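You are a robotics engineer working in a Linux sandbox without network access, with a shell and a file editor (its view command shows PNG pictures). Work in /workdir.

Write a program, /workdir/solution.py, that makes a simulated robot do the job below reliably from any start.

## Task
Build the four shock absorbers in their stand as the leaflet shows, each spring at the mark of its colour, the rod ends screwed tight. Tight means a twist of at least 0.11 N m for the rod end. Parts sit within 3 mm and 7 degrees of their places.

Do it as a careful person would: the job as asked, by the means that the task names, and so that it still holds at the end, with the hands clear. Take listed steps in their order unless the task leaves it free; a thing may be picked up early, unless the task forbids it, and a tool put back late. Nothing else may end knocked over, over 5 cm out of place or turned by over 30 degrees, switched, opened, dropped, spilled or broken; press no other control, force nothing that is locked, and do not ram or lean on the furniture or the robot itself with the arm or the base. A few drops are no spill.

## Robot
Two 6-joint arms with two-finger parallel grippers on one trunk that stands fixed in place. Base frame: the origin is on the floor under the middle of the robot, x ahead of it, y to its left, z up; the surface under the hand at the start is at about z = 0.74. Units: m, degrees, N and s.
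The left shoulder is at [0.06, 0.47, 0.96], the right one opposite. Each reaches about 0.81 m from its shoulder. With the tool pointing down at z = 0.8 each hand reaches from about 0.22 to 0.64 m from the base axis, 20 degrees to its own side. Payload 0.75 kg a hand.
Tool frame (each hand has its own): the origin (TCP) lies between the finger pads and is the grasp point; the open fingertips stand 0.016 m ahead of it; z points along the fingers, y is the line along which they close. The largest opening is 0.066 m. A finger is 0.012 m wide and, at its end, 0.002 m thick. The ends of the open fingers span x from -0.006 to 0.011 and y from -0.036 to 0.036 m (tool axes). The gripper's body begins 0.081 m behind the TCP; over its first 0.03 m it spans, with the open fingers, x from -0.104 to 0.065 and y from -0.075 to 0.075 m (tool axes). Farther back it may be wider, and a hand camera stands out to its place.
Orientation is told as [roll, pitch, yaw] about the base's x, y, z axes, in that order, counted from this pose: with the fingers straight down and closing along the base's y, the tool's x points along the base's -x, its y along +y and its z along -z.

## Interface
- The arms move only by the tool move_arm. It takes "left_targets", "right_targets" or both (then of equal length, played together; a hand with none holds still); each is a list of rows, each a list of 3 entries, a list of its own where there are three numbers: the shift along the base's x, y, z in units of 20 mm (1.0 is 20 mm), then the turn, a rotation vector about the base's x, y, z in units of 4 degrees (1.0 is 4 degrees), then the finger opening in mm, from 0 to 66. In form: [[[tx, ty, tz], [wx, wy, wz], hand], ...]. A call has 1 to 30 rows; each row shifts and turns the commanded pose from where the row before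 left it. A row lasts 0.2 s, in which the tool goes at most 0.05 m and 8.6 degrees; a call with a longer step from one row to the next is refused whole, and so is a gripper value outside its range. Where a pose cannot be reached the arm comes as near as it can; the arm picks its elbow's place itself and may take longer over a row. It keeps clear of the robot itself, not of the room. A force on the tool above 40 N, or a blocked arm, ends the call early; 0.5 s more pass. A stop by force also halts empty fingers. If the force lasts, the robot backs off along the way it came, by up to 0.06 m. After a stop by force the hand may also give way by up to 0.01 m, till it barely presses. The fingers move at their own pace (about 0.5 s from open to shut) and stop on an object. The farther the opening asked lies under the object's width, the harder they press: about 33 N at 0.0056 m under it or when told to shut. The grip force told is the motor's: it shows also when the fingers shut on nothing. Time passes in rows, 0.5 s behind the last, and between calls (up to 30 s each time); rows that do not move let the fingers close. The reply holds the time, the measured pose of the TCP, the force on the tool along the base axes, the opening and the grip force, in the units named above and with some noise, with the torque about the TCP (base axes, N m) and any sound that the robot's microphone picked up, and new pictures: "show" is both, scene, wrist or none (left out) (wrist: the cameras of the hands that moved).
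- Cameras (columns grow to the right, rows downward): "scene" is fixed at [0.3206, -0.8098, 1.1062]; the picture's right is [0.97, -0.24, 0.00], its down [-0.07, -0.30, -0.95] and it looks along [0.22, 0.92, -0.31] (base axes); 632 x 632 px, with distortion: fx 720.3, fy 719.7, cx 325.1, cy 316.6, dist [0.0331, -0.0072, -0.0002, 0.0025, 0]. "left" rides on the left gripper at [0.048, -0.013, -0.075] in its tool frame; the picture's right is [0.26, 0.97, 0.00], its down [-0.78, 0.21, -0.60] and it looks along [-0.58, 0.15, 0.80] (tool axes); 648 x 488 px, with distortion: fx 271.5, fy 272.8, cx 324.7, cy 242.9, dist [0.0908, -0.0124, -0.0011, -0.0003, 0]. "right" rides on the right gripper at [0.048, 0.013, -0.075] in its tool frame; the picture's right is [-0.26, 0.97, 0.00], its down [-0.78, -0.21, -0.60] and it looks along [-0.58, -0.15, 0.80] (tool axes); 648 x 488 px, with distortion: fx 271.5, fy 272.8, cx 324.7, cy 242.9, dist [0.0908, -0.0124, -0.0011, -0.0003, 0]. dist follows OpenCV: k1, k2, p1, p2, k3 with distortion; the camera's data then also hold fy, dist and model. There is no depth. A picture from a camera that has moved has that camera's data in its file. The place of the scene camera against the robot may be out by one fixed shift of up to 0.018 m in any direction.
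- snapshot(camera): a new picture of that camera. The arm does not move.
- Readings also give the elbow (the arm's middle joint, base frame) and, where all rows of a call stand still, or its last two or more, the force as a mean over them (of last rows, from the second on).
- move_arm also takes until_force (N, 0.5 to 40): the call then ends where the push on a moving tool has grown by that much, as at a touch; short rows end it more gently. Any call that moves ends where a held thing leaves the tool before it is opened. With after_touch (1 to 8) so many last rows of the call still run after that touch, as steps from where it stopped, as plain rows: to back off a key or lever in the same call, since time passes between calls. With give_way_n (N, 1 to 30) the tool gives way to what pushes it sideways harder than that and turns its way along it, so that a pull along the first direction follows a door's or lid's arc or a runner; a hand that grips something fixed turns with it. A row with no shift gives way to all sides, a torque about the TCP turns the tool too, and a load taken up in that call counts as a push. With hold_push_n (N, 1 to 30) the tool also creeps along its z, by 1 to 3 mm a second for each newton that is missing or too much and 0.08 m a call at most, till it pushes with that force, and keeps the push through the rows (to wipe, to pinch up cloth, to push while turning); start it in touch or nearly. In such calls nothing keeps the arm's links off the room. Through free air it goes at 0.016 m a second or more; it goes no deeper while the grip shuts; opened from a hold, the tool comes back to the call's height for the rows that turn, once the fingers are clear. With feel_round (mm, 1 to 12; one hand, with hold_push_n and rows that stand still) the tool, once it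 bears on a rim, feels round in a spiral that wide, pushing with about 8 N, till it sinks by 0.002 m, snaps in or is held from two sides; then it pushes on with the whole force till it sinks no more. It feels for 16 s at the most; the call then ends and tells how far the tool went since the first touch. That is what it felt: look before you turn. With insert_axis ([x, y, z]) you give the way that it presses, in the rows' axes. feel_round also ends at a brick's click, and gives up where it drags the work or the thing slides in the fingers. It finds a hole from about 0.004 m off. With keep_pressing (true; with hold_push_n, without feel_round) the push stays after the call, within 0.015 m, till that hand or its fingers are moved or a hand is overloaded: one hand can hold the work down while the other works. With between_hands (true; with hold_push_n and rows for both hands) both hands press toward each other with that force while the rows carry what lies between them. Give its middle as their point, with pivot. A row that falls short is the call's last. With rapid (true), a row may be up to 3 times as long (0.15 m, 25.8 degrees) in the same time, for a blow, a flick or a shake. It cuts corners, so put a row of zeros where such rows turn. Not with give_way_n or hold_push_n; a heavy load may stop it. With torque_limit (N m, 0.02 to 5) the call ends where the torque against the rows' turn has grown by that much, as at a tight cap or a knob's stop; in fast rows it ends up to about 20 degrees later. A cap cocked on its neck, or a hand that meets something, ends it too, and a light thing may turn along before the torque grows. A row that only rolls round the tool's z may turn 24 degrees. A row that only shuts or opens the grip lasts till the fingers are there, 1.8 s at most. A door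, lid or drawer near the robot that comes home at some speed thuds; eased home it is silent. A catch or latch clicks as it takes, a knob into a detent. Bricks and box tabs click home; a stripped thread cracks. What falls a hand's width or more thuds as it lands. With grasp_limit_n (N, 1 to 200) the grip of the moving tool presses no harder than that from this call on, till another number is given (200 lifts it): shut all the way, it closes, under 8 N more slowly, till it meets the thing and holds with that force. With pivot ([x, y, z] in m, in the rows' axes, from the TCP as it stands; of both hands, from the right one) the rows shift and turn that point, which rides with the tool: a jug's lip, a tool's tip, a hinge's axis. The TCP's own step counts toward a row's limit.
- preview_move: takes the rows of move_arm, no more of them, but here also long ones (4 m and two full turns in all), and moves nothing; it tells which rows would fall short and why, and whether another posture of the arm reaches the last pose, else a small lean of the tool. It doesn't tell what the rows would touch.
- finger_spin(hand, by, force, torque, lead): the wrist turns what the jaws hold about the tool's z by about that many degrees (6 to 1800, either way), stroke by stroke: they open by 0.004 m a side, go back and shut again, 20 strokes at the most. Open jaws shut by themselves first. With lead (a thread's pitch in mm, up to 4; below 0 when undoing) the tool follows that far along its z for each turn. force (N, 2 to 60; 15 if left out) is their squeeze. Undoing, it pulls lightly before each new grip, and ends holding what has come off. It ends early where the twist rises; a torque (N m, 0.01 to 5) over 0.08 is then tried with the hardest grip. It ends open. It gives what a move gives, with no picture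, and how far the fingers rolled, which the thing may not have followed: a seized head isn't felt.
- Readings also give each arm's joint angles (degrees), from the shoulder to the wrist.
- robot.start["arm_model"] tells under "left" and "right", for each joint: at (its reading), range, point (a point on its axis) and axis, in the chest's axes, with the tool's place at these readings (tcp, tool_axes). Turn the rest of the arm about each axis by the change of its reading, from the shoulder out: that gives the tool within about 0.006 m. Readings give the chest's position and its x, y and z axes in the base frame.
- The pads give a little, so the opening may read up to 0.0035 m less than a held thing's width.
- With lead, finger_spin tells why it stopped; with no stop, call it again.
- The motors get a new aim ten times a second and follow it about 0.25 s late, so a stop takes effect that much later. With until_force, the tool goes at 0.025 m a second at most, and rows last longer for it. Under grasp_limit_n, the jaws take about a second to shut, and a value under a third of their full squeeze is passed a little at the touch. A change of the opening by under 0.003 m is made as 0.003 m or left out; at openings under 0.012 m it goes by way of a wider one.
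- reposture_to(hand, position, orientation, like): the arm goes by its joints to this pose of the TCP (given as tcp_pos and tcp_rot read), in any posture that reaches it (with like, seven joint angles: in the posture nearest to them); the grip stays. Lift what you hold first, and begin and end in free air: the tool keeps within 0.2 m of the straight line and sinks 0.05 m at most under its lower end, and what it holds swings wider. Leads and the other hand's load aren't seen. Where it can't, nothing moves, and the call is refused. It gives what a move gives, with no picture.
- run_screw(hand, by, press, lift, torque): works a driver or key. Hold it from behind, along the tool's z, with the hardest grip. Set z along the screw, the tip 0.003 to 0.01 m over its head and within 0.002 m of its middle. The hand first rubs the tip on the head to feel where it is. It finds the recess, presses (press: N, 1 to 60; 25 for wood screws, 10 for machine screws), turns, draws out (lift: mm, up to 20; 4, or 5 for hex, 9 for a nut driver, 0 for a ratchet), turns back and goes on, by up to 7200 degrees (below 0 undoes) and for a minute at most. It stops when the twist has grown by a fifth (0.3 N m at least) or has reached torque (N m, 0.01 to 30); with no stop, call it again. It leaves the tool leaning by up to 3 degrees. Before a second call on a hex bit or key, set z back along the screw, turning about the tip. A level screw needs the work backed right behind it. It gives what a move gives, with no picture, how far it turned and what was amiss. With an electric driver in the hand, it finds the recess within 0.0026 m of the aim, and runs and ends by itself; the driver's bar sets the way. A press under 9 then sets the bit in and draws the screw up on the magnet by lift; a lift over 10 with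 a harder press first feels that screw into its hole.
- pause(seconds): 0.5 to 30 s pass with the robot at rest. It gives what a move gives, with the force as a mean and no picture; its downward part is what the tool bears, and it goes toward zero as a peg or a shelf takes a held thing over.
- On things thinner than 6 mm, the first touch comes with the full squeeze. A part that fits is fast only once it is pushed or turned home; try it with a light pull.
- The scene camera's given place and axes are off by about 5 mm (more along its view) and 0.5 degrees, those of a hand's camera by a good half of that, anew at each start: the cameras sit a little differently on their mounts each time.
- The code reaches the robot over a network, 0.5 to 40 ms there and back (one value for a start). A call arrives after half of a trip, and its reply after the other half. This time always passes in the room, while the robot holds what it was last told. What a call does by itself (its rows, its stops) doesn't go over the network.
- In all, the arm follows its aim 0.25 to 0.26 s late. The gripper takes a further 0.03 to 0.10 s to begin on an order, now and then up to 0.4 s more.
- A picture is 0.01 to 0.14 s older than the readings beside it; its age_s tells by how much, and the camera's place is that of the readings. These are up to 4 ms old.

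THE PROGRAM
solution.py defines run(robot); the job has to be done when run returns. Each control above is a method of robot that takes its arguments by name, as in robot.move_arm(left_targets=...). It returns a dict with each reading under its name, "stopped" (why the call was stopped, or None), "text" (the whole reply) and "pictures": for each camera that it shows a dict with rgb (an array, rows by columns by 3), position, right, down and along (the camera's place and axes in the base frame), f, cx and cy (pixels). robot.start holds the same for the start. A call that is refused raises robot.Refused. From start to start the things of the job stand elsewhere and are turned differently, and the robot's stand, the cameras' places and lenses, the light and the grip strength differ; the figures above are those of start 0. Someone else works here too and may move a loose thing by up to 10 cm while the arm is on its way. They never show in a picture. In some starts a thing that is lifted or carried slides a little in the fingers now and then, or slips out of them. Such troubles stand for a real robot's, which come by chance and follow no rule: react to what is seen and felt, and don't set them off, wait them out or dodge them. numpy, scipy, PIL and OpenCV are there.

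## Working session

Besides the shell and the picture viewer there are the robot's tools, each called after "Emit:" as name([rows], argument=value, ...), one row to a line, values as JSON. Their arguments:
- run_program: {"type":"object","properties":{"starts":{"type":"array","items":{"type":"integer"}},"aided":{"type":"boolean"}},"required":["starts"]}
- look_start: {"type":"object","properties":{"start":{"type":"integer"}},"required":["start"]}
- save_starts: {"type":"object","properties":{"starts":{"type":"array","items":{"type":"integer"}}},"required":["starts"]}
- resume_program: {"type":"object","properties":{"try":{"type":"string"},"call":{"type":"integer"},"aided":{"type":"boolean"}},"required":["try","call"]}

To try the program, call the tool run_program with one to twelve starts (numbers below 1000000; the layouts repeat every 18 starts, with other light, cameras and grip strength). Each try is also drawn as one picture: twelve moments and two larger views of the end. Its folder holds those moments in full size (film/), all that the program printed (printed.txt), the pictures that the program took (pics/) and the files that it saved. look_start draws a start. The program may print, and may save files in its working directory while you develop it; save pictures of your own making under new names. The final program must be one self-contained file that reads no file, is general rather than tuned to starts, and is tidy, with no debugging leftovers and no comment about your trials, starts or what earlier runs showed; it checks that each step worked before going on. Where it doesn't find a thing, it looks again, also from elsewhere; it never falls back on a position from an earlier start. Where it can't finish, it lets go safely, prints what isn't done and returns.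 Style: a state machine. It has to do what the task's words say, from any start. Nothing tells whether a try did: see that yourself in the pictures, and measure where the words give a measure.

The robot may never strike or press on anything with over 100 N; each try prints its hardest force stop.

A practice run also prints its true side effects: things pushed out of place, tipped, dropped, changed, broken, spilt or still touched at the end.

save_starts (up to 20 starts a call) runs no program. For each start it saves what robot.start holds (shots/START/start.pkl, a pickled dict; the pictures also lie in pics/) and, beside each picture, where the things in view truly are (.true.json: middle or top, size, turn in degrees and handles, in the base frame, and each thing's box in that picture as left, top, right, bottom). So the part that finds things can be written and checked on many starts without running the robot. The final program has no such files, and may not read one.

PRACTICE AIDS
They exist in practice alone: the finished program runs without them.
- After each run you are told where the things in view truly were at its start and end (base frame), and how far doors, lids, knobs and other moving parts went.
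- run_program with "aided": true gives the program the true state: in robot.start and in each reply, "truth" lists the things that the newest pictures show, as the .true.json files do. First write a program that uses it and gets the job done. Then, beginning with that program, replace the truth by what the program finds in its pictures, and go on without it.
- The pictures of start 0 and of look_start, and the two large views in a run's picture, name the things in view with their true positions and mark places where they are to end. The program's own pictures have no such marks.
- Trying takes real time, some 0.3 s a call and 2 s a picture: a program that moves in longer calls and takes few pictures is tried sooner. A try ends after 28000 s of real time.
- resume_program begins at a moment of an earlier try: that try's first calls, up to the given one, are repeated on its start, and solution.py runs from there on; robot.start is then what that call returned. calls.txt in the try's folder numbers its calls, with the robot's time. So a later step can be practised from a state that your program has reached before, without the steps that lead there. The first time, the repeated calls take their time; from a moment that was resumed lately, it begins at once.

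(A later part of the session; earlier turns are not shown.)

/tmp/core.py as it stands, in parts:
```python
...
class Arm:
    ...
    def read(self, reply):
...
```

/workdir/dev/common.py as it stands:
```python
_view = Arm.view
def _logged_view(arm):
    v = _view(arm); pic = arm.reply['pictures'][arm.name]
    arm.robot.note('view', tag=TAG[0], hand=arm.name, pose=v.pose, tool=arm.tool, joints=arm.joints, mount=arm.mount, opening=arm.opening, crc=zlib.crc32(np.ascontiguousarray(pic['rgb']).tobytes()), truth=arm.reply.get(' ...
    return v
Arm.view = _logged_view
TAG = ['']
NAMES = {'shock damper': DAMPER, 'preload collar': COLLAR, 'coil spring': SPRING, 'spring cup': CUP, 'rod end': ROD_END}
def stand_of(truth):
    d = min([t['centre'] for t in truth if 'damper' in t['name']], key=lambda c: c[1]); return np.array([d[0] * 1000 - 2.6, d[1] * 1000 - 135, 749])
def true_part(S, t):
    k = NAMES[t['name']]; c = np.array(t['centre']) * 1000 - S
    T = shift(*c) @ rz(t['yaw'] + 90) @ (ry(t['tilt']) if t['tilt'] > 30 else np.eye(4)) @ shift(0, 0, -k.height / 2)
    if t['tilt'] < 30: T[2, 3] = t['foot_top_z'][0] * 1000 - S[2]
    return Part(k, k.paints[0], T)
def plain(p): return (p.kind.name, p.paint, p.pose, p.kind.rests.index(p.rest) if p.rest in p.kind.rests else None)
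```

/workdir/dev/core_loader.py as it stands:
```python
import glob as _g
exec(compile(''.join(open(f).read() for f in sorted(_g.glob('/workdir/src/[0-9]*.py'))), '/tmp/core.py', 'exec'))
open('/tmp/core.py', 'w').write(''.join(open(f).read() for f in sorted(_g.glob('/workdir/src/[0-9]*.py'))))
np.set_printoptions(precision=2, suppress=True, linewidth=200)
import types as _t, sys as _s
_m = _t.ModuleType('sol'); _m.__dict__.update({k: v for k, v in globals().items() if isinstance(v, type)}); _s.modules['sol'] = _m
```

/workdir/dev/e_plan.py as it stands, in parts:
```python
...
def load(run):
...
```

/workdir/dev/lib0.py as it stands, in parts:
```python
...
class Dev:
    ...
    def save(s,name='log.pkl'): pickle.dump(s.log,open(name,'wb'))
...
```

View /tmp/end1.png

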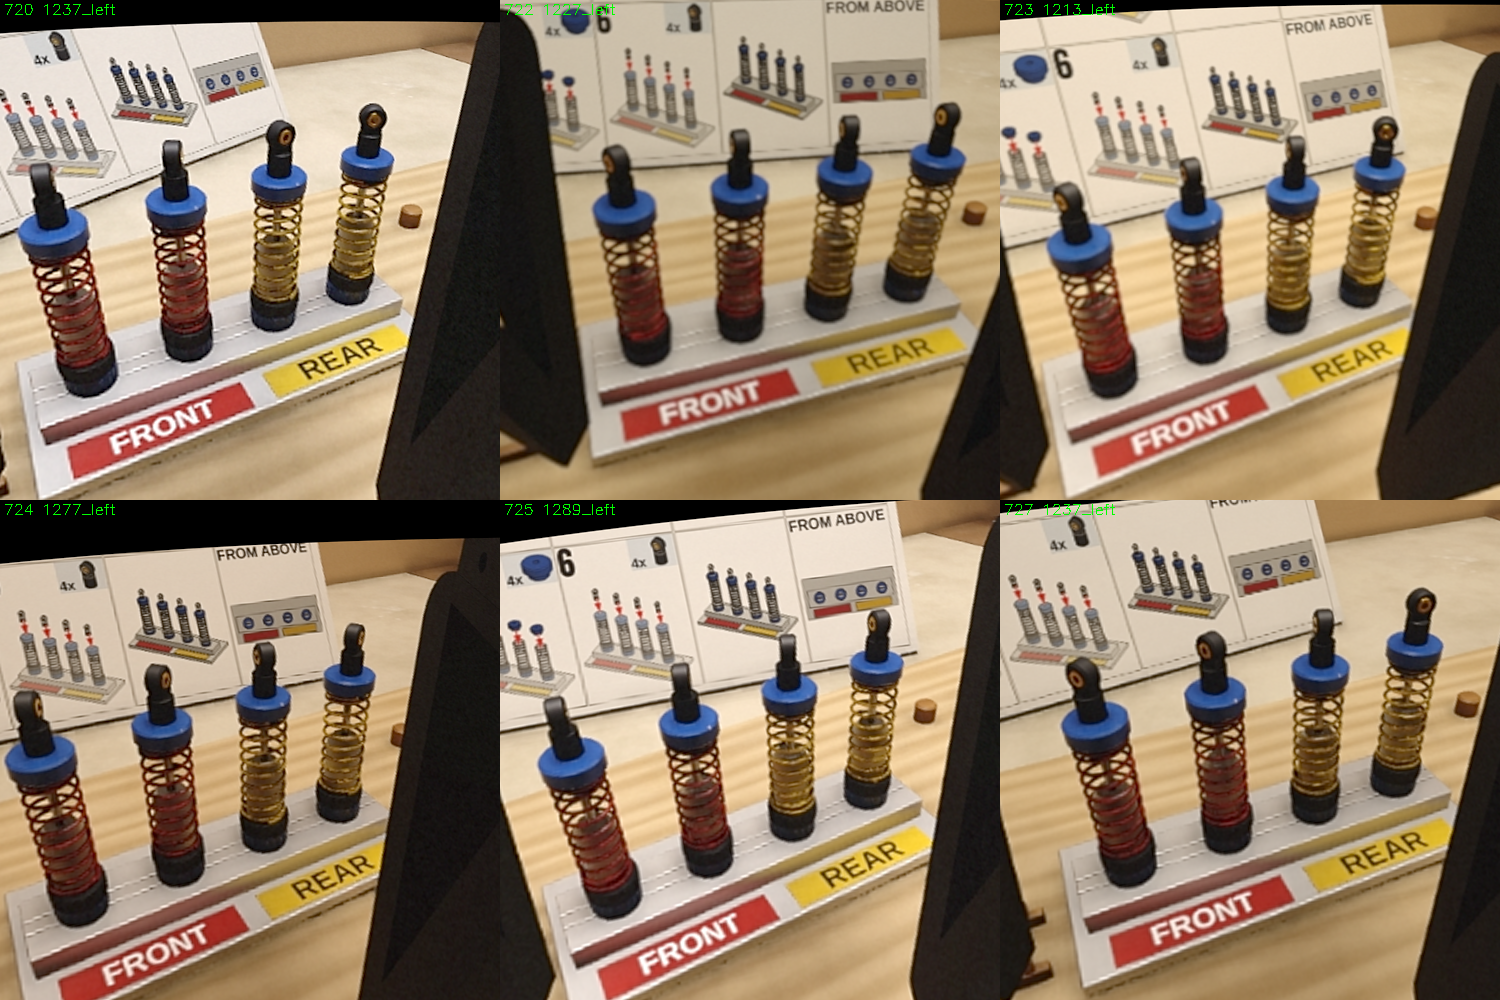

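View /tmp/end2.png

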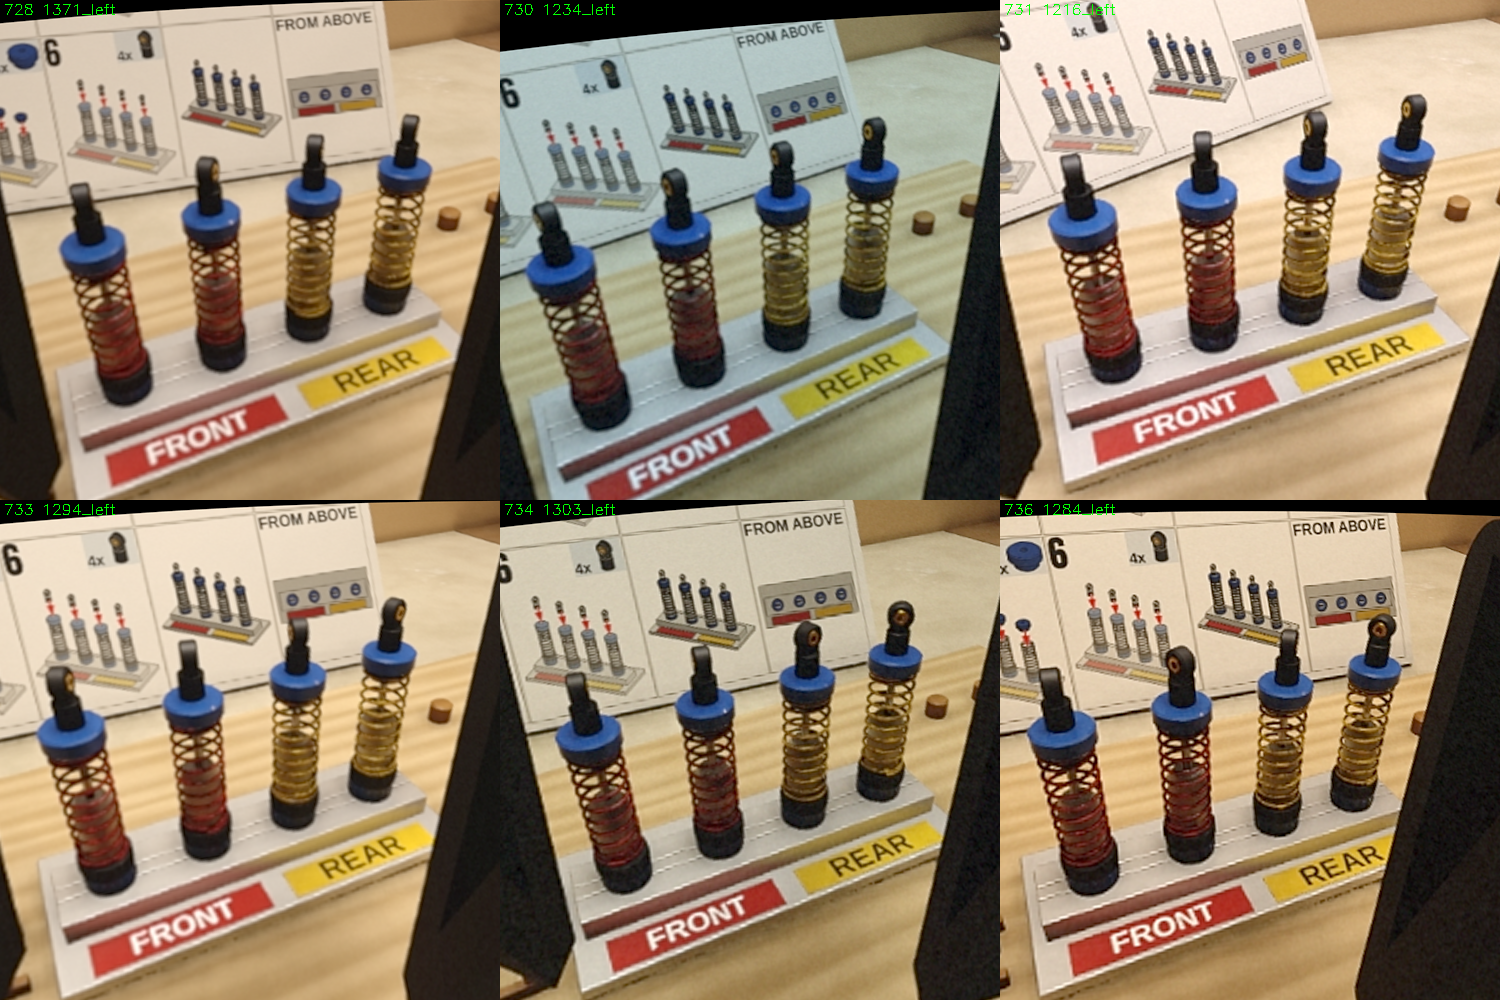

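```bash
cd /workdir; cat > /tmp/p3.py <<'E'
import glob,json,os,numpy as np
start={720:(489,146),722:(439,146),723:(439,196),724:(489,146),725:(489,146),727:(439,196),728:(489,146),730:(439,146),731:(439,146),733:(439,146),734:(489,146),736:(489,196)}
end={722:[(434,-13,-94),(432,-61,-96),(436,35,-96),(437,83,-93)],723:[(437,37,-94),(437,-11,-94),(437,85,-94),(438,133,-94)],
725:[(488,83,-95),(485,-61,-95),(486,-13,-95),(487,35,-94)],727:[(437,37,-94),(437,-11,-94),(438,85,-92),(438,133,-91)],
730:[(437,-13,-94),(436,-61,-94),(437,35,-93),(438,83,-94)],731:[(437,84,-93),(437,-60,-94),(437,-12,-94),(437,35,-94)],
734:[(488,83,-96),(482,-61,-95),(486,35,-96),(484,-13,-95)],724:[(488,83,-94),(488,-13,-94),(487,-61,-93),(488,35,-94)],
728:[(490,85,-96),(484,-59,-96),(486,-11,-96),(488,37,-94)],733:[(438,35,-95),(437,-61,-94),(438,-13,-94),(439,83,-95)],
736:[(488,134,-94),(488,86,-94),(487,-10,-94),(487,37,-94)],720:[(488,83,-95),(485,-61,-94),(486,-13,-95),(487,35,-95)]}
for s in sorted(start):
    e=np.array(sorted(end[s],key=lambda r:r[1]),float)
    nom=np.array([[start[s][0]-2,start[s][1]-135+k] for k in(-72,-24,24,72)])
    k=np.polyfit(e[:,1],e[:,0],1); turn=-np.degrees(np.arctan(k[0]))
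    run=f'runs/043_start{s}'
    fs=sorted(glob.glob(run+'/pics/*_right.json')+glob.glob(run+'/pics/*_left.json'),key=lambda f:int(os.path.basename(f).split('_')[0]))
    seq=''
    for f in fs:
        d=json.load(open(f)); z=d['position'][2]*1000-749
        seq+=('S' if 228<z<262 and d['along'][2]<-0.6 else '.')
    print(s,'shift %.1f turn %.1f rel yaw %.1f'%(np.linalg.norm(e[:,:2]-nom,axis=1).max(),turn,abs(e[:,2]+90-turn).max()),seq)
E
python /tmp/p3.py; cmp solution.py /tmp/solution_043.py && cmp solution.py runs/043_start720/solution.py && echo same
```

```text
720 shift 2.0 turn -1.2 rel yaw 3.8 ............SSS.SSSSSSSS.SSS.....................S..S.........S..S........S.....S.................S.....S.....
722 shift 5.0 turn -2.0 rel yaw 4.0 ............SSSSSSSSSSSSSSS....................S..S...............S...S..S..S......S..S.........SS.S..S..SS.
723 shift 1.0 turn -0.4 rel yaw 3.6 ............S.SSSSSSSSSS.SSSS..................S..S.........S..S..S.....S...S..S..S..S...S..........S..S..SS.SS.
724 shift 1.0 turn -0.4 rel yaw 3.6 ............SSSSSSSSSSSS.S.S................S.....S..S...S.....S..S...S..S..S..S..............S..S..S..SS.
725 shift 2.0 turn -1.2 rel yaw 3.8 ............SS.SSSSSSSSSS.SSS..................S........S......S..S..S...S..S..S..S...S..............S.....S..SS.
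727 shift 1.0 turn -0.5 rel yaw 3.5 ............SS.S.SSSSSSSS.SSS...............S..S.....S...S..S...............S..S..S................S..SS.SS.SS.
728 shift 3.6 turn -2.4 rel yaw 3.6 ............SS..SSSSSSSS.SSSS...........................S..S..S...S.....S..S...S..S..S..S................S.....S..SS.
730 shift 1.0 turn -0.7 rel yaw 3.3 ............S.SSSSSSSSS.SSS........................S...S.....S......S.SSSS..S..S....................SS....S..SS.
731 shift 1.0 turn 0.0 rel yaw 4.0 ............SSSSSSSSSSSSSSS.SSSSSSSSS.SSSS...................S..S..S............S...S..S.SSSS.....S...S...........SS.S..S..SS.
733 shift 2.0 turn -0.7 rel yaw 4.3 ............SSSSSSSSS.SSSSS...............................S...S.....S..S..S...S..S..S..................SSSS....SS.S..S..SS.
734 shift 5.0 turn -2.4 rel yaw 3.6 ............SSSS.SSSSSSSSS.SS...................S..S..S..S...S..S..S..S...S..S..S.....S....................S..S..S..SS.
736 shift 1.4 turn -0.5 rel yaw 3.5 ............SS.SSSSSSSS.SSSS..................S..S......S..S..S.........S..S..S......................S..S..SS.
same
```

```bash
cd /workdir; cat src/10_geometry.py | head -40; cat src/30_arm.py
```

```text
"""Build four shock absorbers in their stand.

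Lengths are in mm, angles in degrees, poses are 4 x 4 matrices. The world frame sits on the board under
the middle of the stand: z up, y along the row of slots toward the red mark.
"""
import collections
import contextlib
import copy
import enum
import itertools

import cv2
import numpy as np
from scipy.spatial import ConvexHull
from scipy.spatial.transform import Rotation

cv2.setNumThreads(1)
UP = np.array([0.0, 0.0, 1.0])


# ---------------------------------------------------------------- geometry

def spin(axis, degrees):
    """Turn about the x, y or z axis (0, 1, 2); takes arrays of angles too."""
    angle = np.radians(np.asarray(degrees, float))
    pose = np.tile(np.eye(4), angle.shape + (1, 1))
    i, j = (axis + 1) % 3, (axis + 2) % 3
    pose[..., i, i] = pose[..., j, j] = np.cos(angle)
    pose[..., j, i] = np.sin(angle)
    pose[..., i, j] = -np.sin(angle)
    return pose


def rx(degrees):
    return spin(0, degrees)


def ry(degrees):
    return spin(1, degrees)

# ---------------------------------------------------------------- arms

SHOULDER = (60.0, 470.0, 960.0)
ELBOW = (59.5, 0.0, 300.0)
FOREARM, HAND = 300.0, 199.7
JOINT_LOW = np.array([-170.0, -95, 30, -168, 10, -170])
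JOINT_HIGH = np.array([170.0, 67.5, 170, 168, 120, 170])
COMMAND_LOW = np.array([-174.0, -103, 16, -174, 3, -174])
COMMAND_HIGH = np.array([174.0, 69.5, 177, 174, 125, 174])
SAG = np.array([0, 1.25, 1.1, 6.0, 7.0, 0])
FRICTION = np.array([0.12, 0.8, 0.46, 0.2, 0.26, 0.15])
RUN_UP = np.array([0.3, 0.9, 0.5, 0.45, 0.45, 0.4])
ROW_SHIFT, ROW_TURN, ROW_ROLL, CALL_ROWS = 45.0, 8.0, 23.0, 30
WIDEST = 66.0
NOMINAL_MOUNT = np.array([[-0.2560, -0.7756, -0.5770, 48.3], [0.9667, -0.2055, -0.1527, 12.8],
                          [-0.0005, -0.5969, 0.8023, -74.7], [0, 0, 0, 1]])
FINGER_TIP = 15.9
PAD_POINT = (4.0, 0.0, 12.0)
FINGER_BLADE = Solid([(-0.7, 0, FINGER_TIP), (9.5, 0, FINGER_TIP), (-0.7, 2, FINGER_TIP), (9.5, 2, FINGER_TIP),
                      (15.4, 2.5, -15), (15.4, 15.1, -15), (-13, 15, -15), (-28, 6, -58), (-28, 24, -58),
                      (24, 5, -58), (24, 24, -58)])
FINGER_KNUCKLE = drum(10.5, 6.3, 28.5, 12).at(shift(16.2, 0, -48) @ rx(-90))
FINGER_ROOT = box((-20, 20), (12, 45), (-62, -54))
MIRROR = np.diag([1.0, -1, 1, 1])
HAND_BODY = [box((-32, 30), (-75, 75), (-100, -60)), box((28, 66), (-25, 25), (-97, -75)),
             Solid([(x, y, z) for x, z in ((-100, -98), (-110, -120), (-65, -139), (-30, -135), (-30, -115))
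                    for y in (-25, 25)]), box((-36, 36), (-38, 38), (-225, -100))]
TRUNK_EDGE = np.array([174.0, 840.0])


def finger_solids(opening):
    return [solid.at(side @ shift(0, opening / 2, 0))
            for side in (np.eye(4), MIRROR) for solid in (FINGER_BLADE, FINGER_KNUCKLE, FINGER_ROOT)]


HAND_POINTS = np.vstack([(solid.corners[:, None] + solid.corners).reshape(-1, 3) / 2 for solid in HAND_BODY]
                        + [solid.corners for solid in finger_solids(WIDEST)[::3]])
HAND_POINTS = np.unique(HAND_POINTS, axis=0)


def finger_outline(opening):
    half = Outline.join([
        Outline.line((-0.72, 0.08, FINGER_TIP), (-20.8, 5.55, -40), 26, (-1, -1, 0), LIGHTER),
        Outline.line((0.5, 0.08, FINGER_TIP), (8.5, 0.08, FINGER_TIP), 7, (0, -1, 0.5), LIGHTER),
        Outline.line((9.5, 0.58, FINGER_TIP), (15.4, 15.1, -15), 18, (1, 0.5, 1), LIGHTER),
    ]).at(shift(0, opening / 2, 0))
    return Outline.join([half, half.at(MIRROR)])


def links(sign, joints):
    """Frames of the shoulder, the elbow, the wrist and the tool in the base frame."""
    q = np.moveaxis(np.asarray(joints, float), -1, 0)
    shoulder = shift(SHOULDER[0], -sign * SHOULDER[1], SHOULDER[2]) @ rz(sign * q[0]) @ ry(q[1])
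    elbow = shoulder @ shift(*ELBOW) @ ry(q[2])
    wrist = elbow @ shift(0, 0, FOREARM) @ rz(sign * q[3]) @ ry(q[4])
    return shoulder, elbow, wrist, wrist @ rz(sign * q[5]) @ shift(0, 0, HAND)


def joints_for(sign, tool):
    """Joint angles, elbow up and wrist bent forward, for tool poses in the base frame; NaN out of reach."""
    wrist = tool[..., :3, 3] - HAND * tool[..., :3, 2] - [SHOULDER[0], -sign * SHOULDER[1], SHOULDER[2]]
    upper, crank = np.hypot(ELBOW[0], ELBOW[2]), np.arctan2(ELBOW[0], ELBOW[2])
    cosine = (length(wrist) ** 2 - upper ** 2 - FOREARM ** 2) / (2 * upper * FOREARM)
    bend = np.arccos(np.where(abs(cosine) <= 1, cosine, np.nan))
    waist = np.degrees(np.arctan2(wrist[..., 1], wrist[..., 0]))
    lift = np.degrees(np.arctan2(length(wrist[..., :2]), wrist[..., 2]) - crank
                      - np.arctan2(FOREARM * np.sin(bend), upper + FOREARM * cosine))
    elbow = np.degrees(bend + crank)
    rest = ry(-lift - elbow) @ rz(-waist) @ tool
    return np.stack([sign * waist, lift, elbow, sign * np.degrees(np.arctan2(rest[..., 1, 2], rest[..., 0, 2])),
                     np.degrees(np.arccos(np.clip(rest[..., 2, 2], -1, 1))),
                     sign * np.degrees(np.arctan2(rest[..., 2, 1], -rest[..., 2, 0]))], -1)


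def weight_levers(sign, joints):
    """Lever of the arm's own weight on each joint, in m of the hand's weight."""
    shoulder, elbow, wrist, tool = links(sign, joints)
    s, e, w = shoulder[..., :3, 3], elbow[..., :3, 3], wrist[..., :3, 3]
    hand, fore, upper = w + 90 * tool[..., :3, 2], (e + w) / 2, (s + e) / 2

    def lever(point, origin, axis):
        return (np.cross(point - origin, -UP) * axis).sum(-1) / 1000

    pitch = shoulder[..., :3, 1]
    none = np.zeros(s.shape[:-1])
    return np.stack([none, lever(hand, s, pitch) + 0.9 * lever(fore, s, pitch) + 0.8 * lever(upper, s, pitch),
                     lever(hand, e, pitch) + 0.9 * lever(fore, e, pitch), sign * lever(hand, w, elbow[..., :3, 2]),
                     lever(hand, w, wrist[..., :3, 1]), none], -1)


def hanging(heading, tilt, roll=0):
    """Tool orientation with the fingers tilted from straight down toward the heading."""
    return rz(heading) @ ry(180 - np.asarray(tilt)) @ rz(roll)


class Calibration:
    """Where the tool truly is for given joint readings, learnt from the camera's views of the stand.

    The unknowns are the joints' offsets, their give under the arm's weight, the base's place and the tool's.
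    """
    DOUBT = np.array([1.5, 1.5, 1.5, 4, 4, 3] + [0.01, 1.5, 1.5, 4, 4, 0.01]
                     + [40, 40, 3, 0.15, 0.15, 1.5] + [1.5, 1.5, 2.5, 0.3, 0.3, 0.3])

    def __init__(self, sign, base):
        self.sign, self.base = sign, base
        self.values = np.zeros(len(self.DOUBT))
        self.sightings = []

    @property
    def shoulder(self):
        return (twist(self.values[12:18]) @ self.base @ links(self.sign, np.zeros(6))[0])[:3, 3]

    def tool(self, joints, values=None):
        values = self.values if values is None else values
        true = joints + values[:6] + values[6:12] * weight_levers(self.sign, joints)
        return twist(values[12:18]) @ self.base @ links(self.sign, true)[3] @ twist(values[18:])

    def joints(self, tool):
        values = self.values
        true = joints_for(self.sign, inverse(twist(values[12:18]) @ self.base) @ tool @ inverse(twist(values[18:])))
        read = true - values[:6]
        for _ in range(2):
            read = true - values[:6] - values[6:12] * weight_levers(self.sign, read)
        return read

    def reframe(self, change):
        """Carry all that is known over into a new world frame."""
        place = twist(self.values[12:18])
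        self.base = inverse(place) @ change @ place @ self.base
        self.sightings = [(joints, change @ tool, spread) for joints, tool, spread in self.sightings]

    def learn(self, joints, tool, spread):
        """Add a measured tool pose; sightings from postures like this one count the most."""
        self.sightings = self.sightings[:8] + self.sightings[8:][-30:] + [(joints, tool, spread)]
        postures, tools, spreads = (np.array(column) for column in zip(*self.sightings))
        far = 1 - np.exp(-length((postures - joints) * [1, 1, 1, 0.4, 0.4, 0.4]) / 25)
        slack = (0.15 + 0.55 * far)[:, None] * [1, 1, 1, 0.3, 0.3, 0.3]
        whiten = np.linalg.inv(np.linalg.cholesky(spreads + slack[:, None] ** 2 * np.eye(6)))

        def misses(values):
            return (whiten @ gap(self.tool(postures, values), tools)[..., None])[..., 0]

        for _ in range(3 if len(postures) < 8 else 1):
            miss = misses(self.values)
            trust = np.repeat(1 / (1 + (length(miss) / 6) ** 2), 6) if len(postures) > 3 else np.ones(miss.size)
            slopes = np.stack([(miss - misses(self.values + 0.01 * e)).ravel() / 0.01
                               for e in np.eye(len(self.values))], 1)
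            weight = slopes.T @ (slopes * trust[:, None]) + np.diag(self.DOUBT ** -2.0)
            self.values = self.values + np.linalg.solve(
                weight, slopes.T @ (miss.ravel() * trust) - self.values / self.DOUBT ** 2)


class Blocked(Exception):
    """The robot ended a move early."""


class Arm:
    """One arm, moved in the world frame with the lag of its joints made good."""

    def __init__(self, robot, name, base):
        self.robot, self.name = robot, name
        self.sign = 1 if name == "right" else -1
        self.model = Calibration(self.sign, base)
        self.mount = NOMINAL_MOUNT if self.sign > 0 else MIRROR @ NOMINAL_MOUNT @ np.diag([-1.0, 1, 1, 1])
        self.mount_found = False
        self.trim = np.zeros((2, 6))
        self.asked = WIDEST
        self.wood = None
        self.read(robot.start)
        self.command = self.joints.copy()

    def read(self, reply):
        self.reply = reply
        pose = shift(*np.array(reply[self.name + "_tcp_pos"]) * 1000)
        pose[:3, :3] = Rotation.from_euler("xyz", reply[self.name + "_tcp_rot"], degrees=True).as_matrix()
        self.joints = joints_for(self.sign, pose @ ry(180))
        if np.isnan(self.joints).any():
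            self.joints = np.delete(reply[self.name + "_joint angles"], 2)
        self.opening = reply[self.name + "_grip_width"] * 1000
        self.torque = -np.dot(reply[self.name + "_moment"], (pose @ ry(180))[:3, 2])

    @property
    def tool(self):
        return self.model.tool(self.joints)

    def can_reach(self, joints):
        return ((joints > JOINT_LOW) & (joints < JOINT_HIGH)).all(-1)

    def trunk_room(self, joints):
        """Room to spare between the hand and the robot's own cross bar."""
        points = carry(links(self.sign, joints)[3], HAND_POINTS)
        return length(np.maximum(points[..., ::2] - TRUNK_EDGE, 0)).min(-1) - 14

    def reposture(self, joints):
        """Go by the robot's own planner, after which the commanded pose is known exactly."""
        pose = links(self.sign, joints)[3] @ ry(180)
        angles = Rotation.from_matrix(pose[:3, :3]).as_euler("xyz", degrees=True)
        self.read(self.robot.reposture_to(hand=self.name, position=(pose[:3, 3] / 1000).tolist(),
                                          orientation=angles.tolist(), like=np.insert(joints, 2, 0).tolist()))
        self.command = np.array(joints, float)

    def resync(self, command):
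        """State the command anew, since the robot's own may have drifted from the sum of the rows."""
        with contextlib.suppress(self.robot.Refused):
            self.reposture(np.clip(command, COMMAND_LOW, COMMAND_HIGH))

    def lag(self, joints, way):
        """How far the command has to lead a joint that is moving the given way."""
        return way * FRICTION - SAG * weight_levers(self.sign, joints) + np.where(way > 0, *self.trim)

    def resting_command(self, joints):
        """The command in the middle of the joints' friction, at which the arm does not creep."""
        return joints + (self.lag(joints, 1) + self.lag(joints, -1)) / 2

    def follow(self, path, rest=0, picture=False, gain=0.4, **options):
        """Lead the joints along a path, one row to each of its points."""
        commands, reached, lead = [self.command], self.joints.copy(), self.command - self.joints
        way = np.zeros(6)
        for joints in path:
            moving = abs(joints - reached) > 0.02
            way = np.where(moving, np.sign(joints - reached), way)
            reached = np.where(moving, joints, reached)
            commands.append(reached + np.where(way == 0, lead, self.lag(reached, way)))
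        commands[1:] = np.clip(commands[1:], COMMAND_LOW, COMMAND_HIGH)
        self.play(np.array(commands), rest, picture, **options)
        surprise = (self.command - self.joints - self.lag(self.joints, way)) * abs(way)
        surprise /= max(1.0, abs(surprise).max() / 0.8)
        self.trim = np.clip(self.trim + gain * surprise * np.where([way > 0, way < 0], 1, 0.6), -0.8, 0.8)

    def play(self, commands, rest, picture=False, **options):
        """Send commanded joint angles as rows, split where a row would be too long."""
        poses = links(self.sign, commands)[3]
        steps = gap(poses[:-1], poses[1:]) if len(poses) > 1 else np.zeros((0, 6))
        rows = []
        for step in steps:
            pieces = int(max(length(step[:3]) / 49.5, length(step[3:]) / 8.5)) + 1
            rows += [[(step[:3] / pieces / 20).tolist(), (step[3:] / pieces / 4).tolist(), self.asked]] * pieces
        rows += [[[0, 0, 0], [0, 0, 0], self.asked]] * rest
        self.command = commands[-1]
        if len(steps):
            options.setdefault("give_way_n", 30)
        self.send(rows, picture, **options)

    def send(self, rows, picture=False, **options):
        for first in range(0, len(rows), CALL_ROWS):
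            if picture and first + CALL_ROWS >= len(rows):
                options["show"] = "wrist"
            self.read(self.robot.move_arm(**{self.name + "_targets": rows[first:first + CALL_ROWS]}, **options))
            if self.reply["stopped"]:
                self.command = self.joints + self.lag(self.joints, np.ones(6)) - FRICTION
                raise Blocked(self.reply["stopped"])
            if self.name + " hand out of reach" in self.reply["text"]:
                self.command = self.joints + self.lag(self.joints, np.ones(6)) - FRICTION
                raise Blocked("out of reach")

    def paced(self, path, fastest=1.0):
        """A finely divided joint path resampled to rows that start and end gently."""
        poses = links(self.sign, path)[3]
        steps = gap(poses[:-1], poses[1:])
        cost = np.maximum.reduce([length(steps[:, :3]) / ROW_SHIFT, length(steps[:, 3:]) / ROW_TURN,
                                  abs(np.diff(path, axis=0)).max(1) / 12]) / fastest
        clock = np.r_[0, np.cumsum(cost + 1e-9)]
        rows = np.r_[0.45, np.ones(max(int(np.ceil(clock[-1] - 1.2)), 0)), 0.55, 0.2]
        ticks = np.cumsum(rows) / rows.sum() * clock[-1]
        return np.stack([np.interp(ticks, clock, column) for column in path.T], 1)

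    def straight(self, goal, start=None):
        """Joint path that takes the tool straight to a pose."""
        start = self.tool if start is None else start
        vector = gap(start, goal)
        count = int(max(length(vector[:3]) / 5, length(vector[3:]) / 2)) + 2
        return self.model.joints(np.array([nudged(start, vector * t) for t in np.linspace(0, 1, count)]))

    def slide(self, goal, speed=15.0, **options):
        """Move the tool straight to a pose, by about so many mm a row."""
        path = self.straight(goal)
        if np.isnan(path).any():
            raise Blocked("out of reach")
        self.follow(self.paced(path, speed / ROW_SHIFT), **options)

    def land(self, goal, point=(0, 0, 0), tolerance=0.4):
        """Put a point of the tool where it is in the goal pose.

        Every try ends with each joint moving as it will in a descent, so that its friction repeats itself.
        """
        joints = self.model.joints(goal)
        way = np.where(self.model.joints(raised(goal, -5)) > joints, 1.0, -1.0)
        if np.isnan(joints).any():
            raise Blocked("out of reach")
        for attempt in range(6):
            if attempt % 3 == 0:
                self.resync(self.command)
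            run_up = [joints - way * RUN_UP * share for share in (1, 1, 0.4, 0.1, 0)]
            self.follow(run_up, rest=1, gain=0.7 if attempt else 0.9)
            error = carry(self.tool, point) - carry(goal, point)
            if length(error[:2]) < tolerance * (1 + 0.25 * attempt) and abs(error[2]) < 1.2 + 0.4 * attempt:
                return
        if length(error * [1, 1, 0.4]) > 2:
            raise Blocked("the hand does not get to its place")

    def sink(self, depth, speed=2.0, **options):
        """Go straight down with the joints' lag left as it is; gives how far the tool really went."""
        start = self.tool
        rows = int(np.ceil(abs(depth) / speed))
        path = self.model.joints(np.array([raised(start, -step) for step in np.linspace(0, depth, rows + 1)]))
        if np.isnan(path).any():
            raise Blocked("out of reach")
        self.play(np.clip(self.command + path - path[0], COMMAND_LOW, COMMAND_HIGH), 1, **options)
        return start[2, 3] - self.tool[2, 3]

    def descend(self, goal, rise, point=PAD_POINT):
        """Come straight down on a pose from so far above it, and stay there."""
        for tolerance in (2.7, 3.3, 4.5):
            self.slide(raised(goal, rise + 2), 12)
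            self.land(raised(goal, rise), point, 0.5)
            for _ in range(3):
                left = self.tool[2, 3] - goal[2, 3]
                if left < 0.7 or self.sink(left, 3) < 0.2 * left:
                    break
            self.relax()
            error = carry(self.tool, point) - carry(goal, point)
            if max(0.9 * length(error[:2]), abs(error[2])) < tolerance:
                return
        raise Blocked("the hand does not get to its place")

    def relax(self):
        self.play(np.array([self.command, self.resting_command(self.joints)]), 0)

    def roll(self, degrees, rest=0):
        """Turn the last joint alone, clockwise as the tool looks."""
        count = int(abs(degrees) / ROW_ROLL) + 1
        turn = links(self.sign, self.command)[3][:3, 2] * degrees / count / 4
        self.command = self.command + np.r_[np.zeros(5), self.sign * degrees]
        self.send([[[0, 0, 0], turn.tolist(), self.asked]] * count + [[[0, 0, 0], [0, 0, 0], self.asked]] * rest,
                  give_way_n=30)

    def grip(self, opening, force=None):
        self.asked = float(np.clip(opening, 0, WIDEST))
        options = {"grasp_limit_n": force} if force else {}
        self.play(self.command[None], 1, **options)

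    def view(self):
        """The hand camera's picture that came with the last reply, or a new one."""
        picture = (self.reply.get("pictures") or {}).get(self.name)
        if picture is None:
            self.play(self.command[None], 1, True)
            picture = self.reply["pictures"][self.name]
        tool = self.tool
        return View(picture, tool @ self.mount, [solid.at(tool) for solid in finger_solids(self.opening)])

    def find_mount(self):
        """Measure where the camera sits on the hand by the outline of the open fingers, unless that is known."""
        if self.mount_found:
            return
        outline, own = finger_outline(self.opening), self.view()
        colours = own.rgb
        own.pose, own.screens, own.rgb = self.mount, [], 60 * np.log(colours + 20)

        def visible(pose):
            placed = outline.at(pose @ shift(*-self.mount[:3, 3]))
            return placed[own.shows(placed.points)]

        fit = fit_outline(own, visible, Fit(shift(*self.mount[:3, 3]), [4, 4, 4, 0.3, 0.3, 0.3]), (24, 20, 12, 6, 3), 8)
        own.rgb = colours
        fit = fit_outline(own, visible, Fit(fit.pose, [2, 2, 2, 0.3, 0.3, 0.3]), (2, 2))
        if fit.found > 50:
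            self.mount, self.mount_found = inverse(fit.pose @ shift(*-self.mount[:3, 3])) @ self.mount, True
```

```bash
cd /workdir; cat > /tmp/p4.py <<'E'
exec(open('/workdir/dev/logs.py').read())
import sys
ims=[]
for s,a in ((730,69),(731,89),(733,103)):
    run=f'/workdir/runs/043_start{s}'
    fs=sorted(glob.glob(run+'/pics/*_right.json')+glob.glob(run+'/pics/*_left.json'),key=lambda f:int(os.path.basename(f).split('_')[0]))
    for i in range(a-5,a+9):
        d=json.load(open(fs[i])); print(s,i,os.path.basename(fs[i]),(np.array(d['position'])*1000-[0,0,749]).round(),np.round(d['along'],2))
E
python /tmp/p4.py
```

```text
730 64 421_right.json [410.  72. 263.] [ 0.21  0.13 -0.97]
730 65 443_right.json [263. -71. 211.] [ 0.63  0.16 -0.76]
730 66 445_left.json [338.  51. 147.] [-0.22 -0.11 -0.97]
730 67 454_left.json [341.  50. 151.] [-0.21 -0.12 -0.97]
730 68 456_left.json [443. -25. 229.] [-0.06 -0.2  -0.98]
730 69 476_right.json [ 417. -313.  131.] [-0.06  0.16 -0.99]
730 70 477_right.json [ 336. -335.  239.] [ 0.58  0.05 -0.81]
730 71 478_right.json [ 274. -338.  245.] [ 0.53  0.23 -0.82]
730 72 479_right.json [ 346. -394.  244.] [ 0.15  0.5  -0.85]
730 73 480_right.json [ 266. -270.  238.] [ 0.66 -0.21 -0.72]
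730 74 481_right.json [ 370. -386.  132.] [-0.06  0.16 -0.99]
730 75 495_right.json [ 371. -387.  136.] [-0.07  0.16 -0.98]
730 76 497_right.json [423. -16. 238.] [ 0.07  0.09 -0.99]
730 77 513_right.json [ 320. -216.  144.] [ 0.05 -0.23 -0.97]
731 84 460_right.json [425. -81. 229.] [ 0.03  0.18 -0.98]
731 85 477_right.json [ 340. -338.  133.] [-0.14  0.14 -0.98]
731 86 487_right.json [ 340. -338.  139.] [-0.13  0.14 -0.98]
731 87 488_right.json [451. -37. 236.] [-0.15  0.13 -0.98]
731 88 506_right.json [ 556. -240.  143.] [-0.22  0.13 -0.97]
731 89 508_right.json [ 408. -280.  253.] [ 0.61  0.48 -0.63]
731 90 509_right.json [ 408. -219.  250.] [ 0.53  0.26 -0.81]
731 91 510_right.json [ 407. -338.  254.] [ 0.53  0.26 -0.81]
731 92 511_right.json [ 407. -157.  252.] [ 0.54 -0.2  -0.82]
731 93 513_left.json [545.  46. 141.] [-0.14 -0.07 -0.99]
731 94 524_left.json [546.  47. 139.] [-0.14 -0.06 -0.99]
731 95 525_left.json [454.  39. 226.] [-0.14  0.06 -0.99]
731 96 543_right.json [ 532. -228.  142.] [-0.12  0.17 -0.98]
731 97 551_right.json [ 535. -229.  144.] [-0.11  0.16 -0.98]
733 98 684_right.json [ 306. -324.  135.] [ 0.27  0.07 -0.96]
733 99 685_right.json [360.   2. 103.] [0.86 0.21 0.47]
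733 100 686_right.json [287. -57. 206.] [ 0.81  0.29 -0.51]
733 101 687_right.json [361.   2. 102.] [0.86 0.21 0.47]
733 102 705_right.json [ 321. -265.  101.] [ 0.09  0.88 -0.47]
733 103 706_right.json [ 344. -337.  253.] [-0.31  0.52 -0.8 ]
733 104 707_right.json [ 345. -278.  251.] [-0.31  0.51 -0.8 ]
733 105 708_right.json [ 273. -279.  255.] [ 0.15  0.54 -0.83]
733 106 709_right.json [ 269. -219.  253.] [ 0.57  0.07 -0.82]
733 107 711_right.json [ 281. -178.  100.] [ 0.19  0.85 -0.49]
733 108 719_right.json [ 281. -178.  100.] [ 0.2   0.85 -0.49]
733 109 720_right.json [383.  49. 206.] [ 0.56  0.23 -0.79]
733 110 733_right.json [264. -76. 223.] [ 0.56  0.16 -0.81]
733 111 734_right.json [ 445. -122.  239.] [-0.08  0.62 -0.78]
```

```bash
cd /workdir; python - <<'E'
from PIL import Image, ImageDraw
names=[(730,'476_right'),(730,'481_right'),(730,'495_right'),(731,'506_right'),(731,'543_right'),(731,'551_right'),(733,'705_right'),(733,'711_right'),(733,'719_right')]
W,H=486,366
sheet=Image.new('RGB',(3*W,3*H))
for i,(s,n) in enumerate(names):
    im=Image.open(f'runs/043_start{s}/pics/{n}.png').convert('RGB').resize((W,H))
    ImageDraw.Draw(im).text((4,4),f'{s} {n}',fill=(0,255,0))
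    sheet.paste(im,(i%3*W,i//3*H))
sheet.save('/tmp/a.png')
E
```

```text
(no output)
```

View /tmp/a.png

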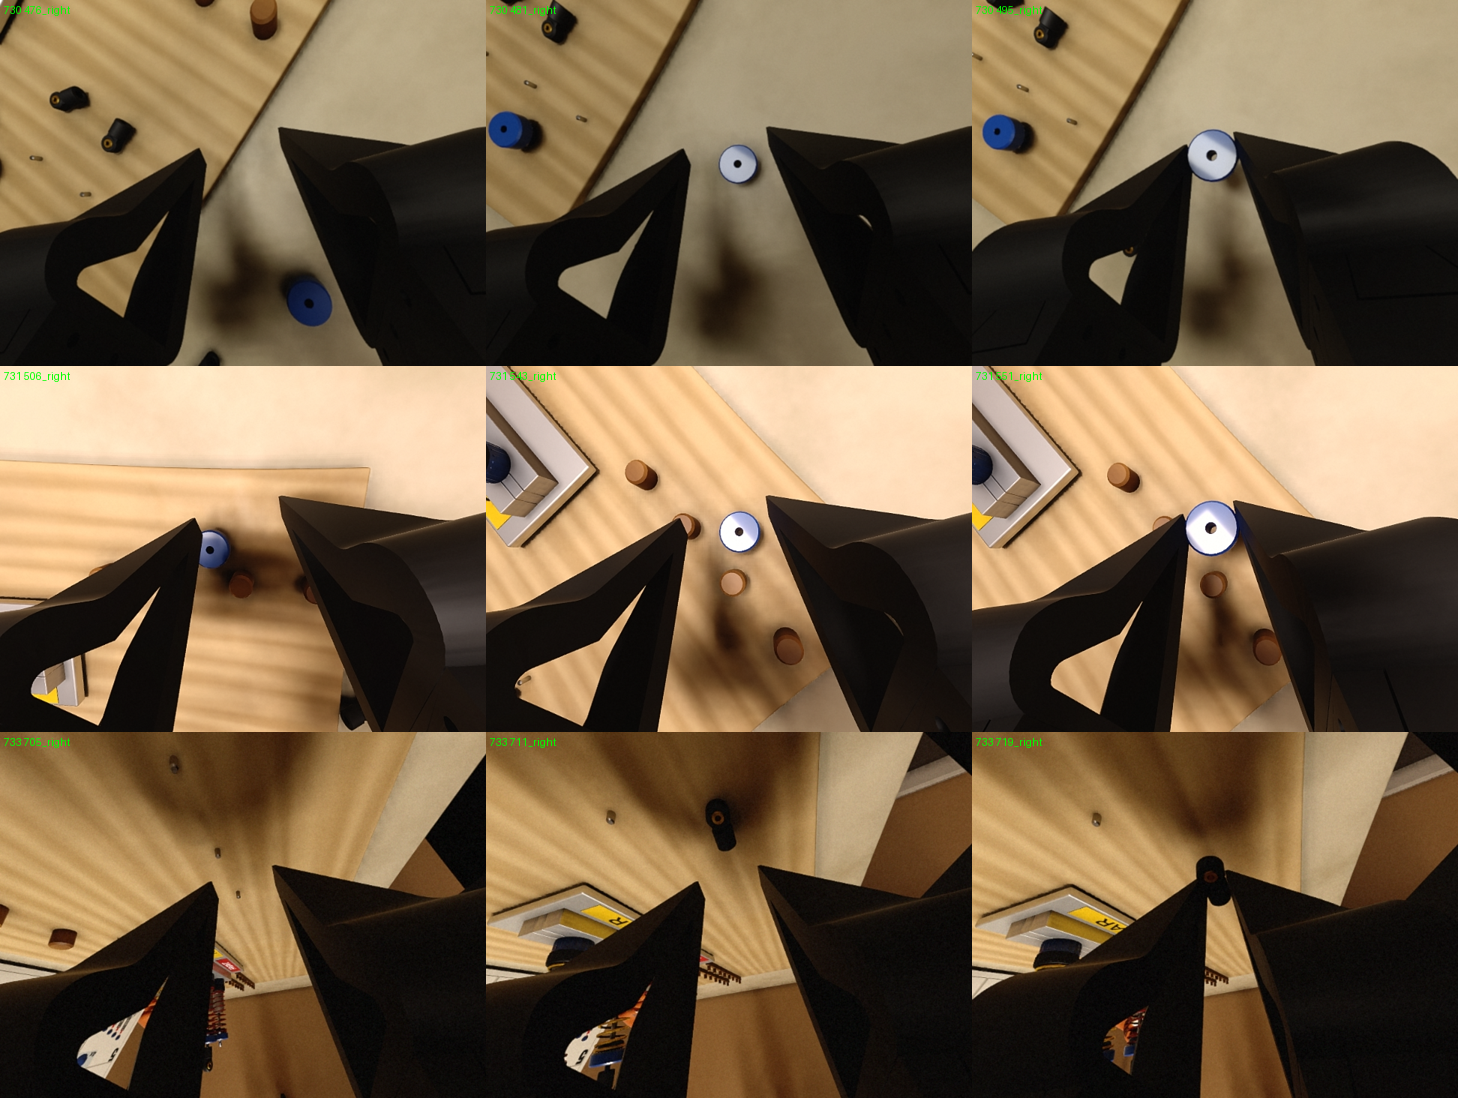

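```bash
cd /workdir; cmp solution.py /tmp/solution_043.py
```

```text
(no output)
```

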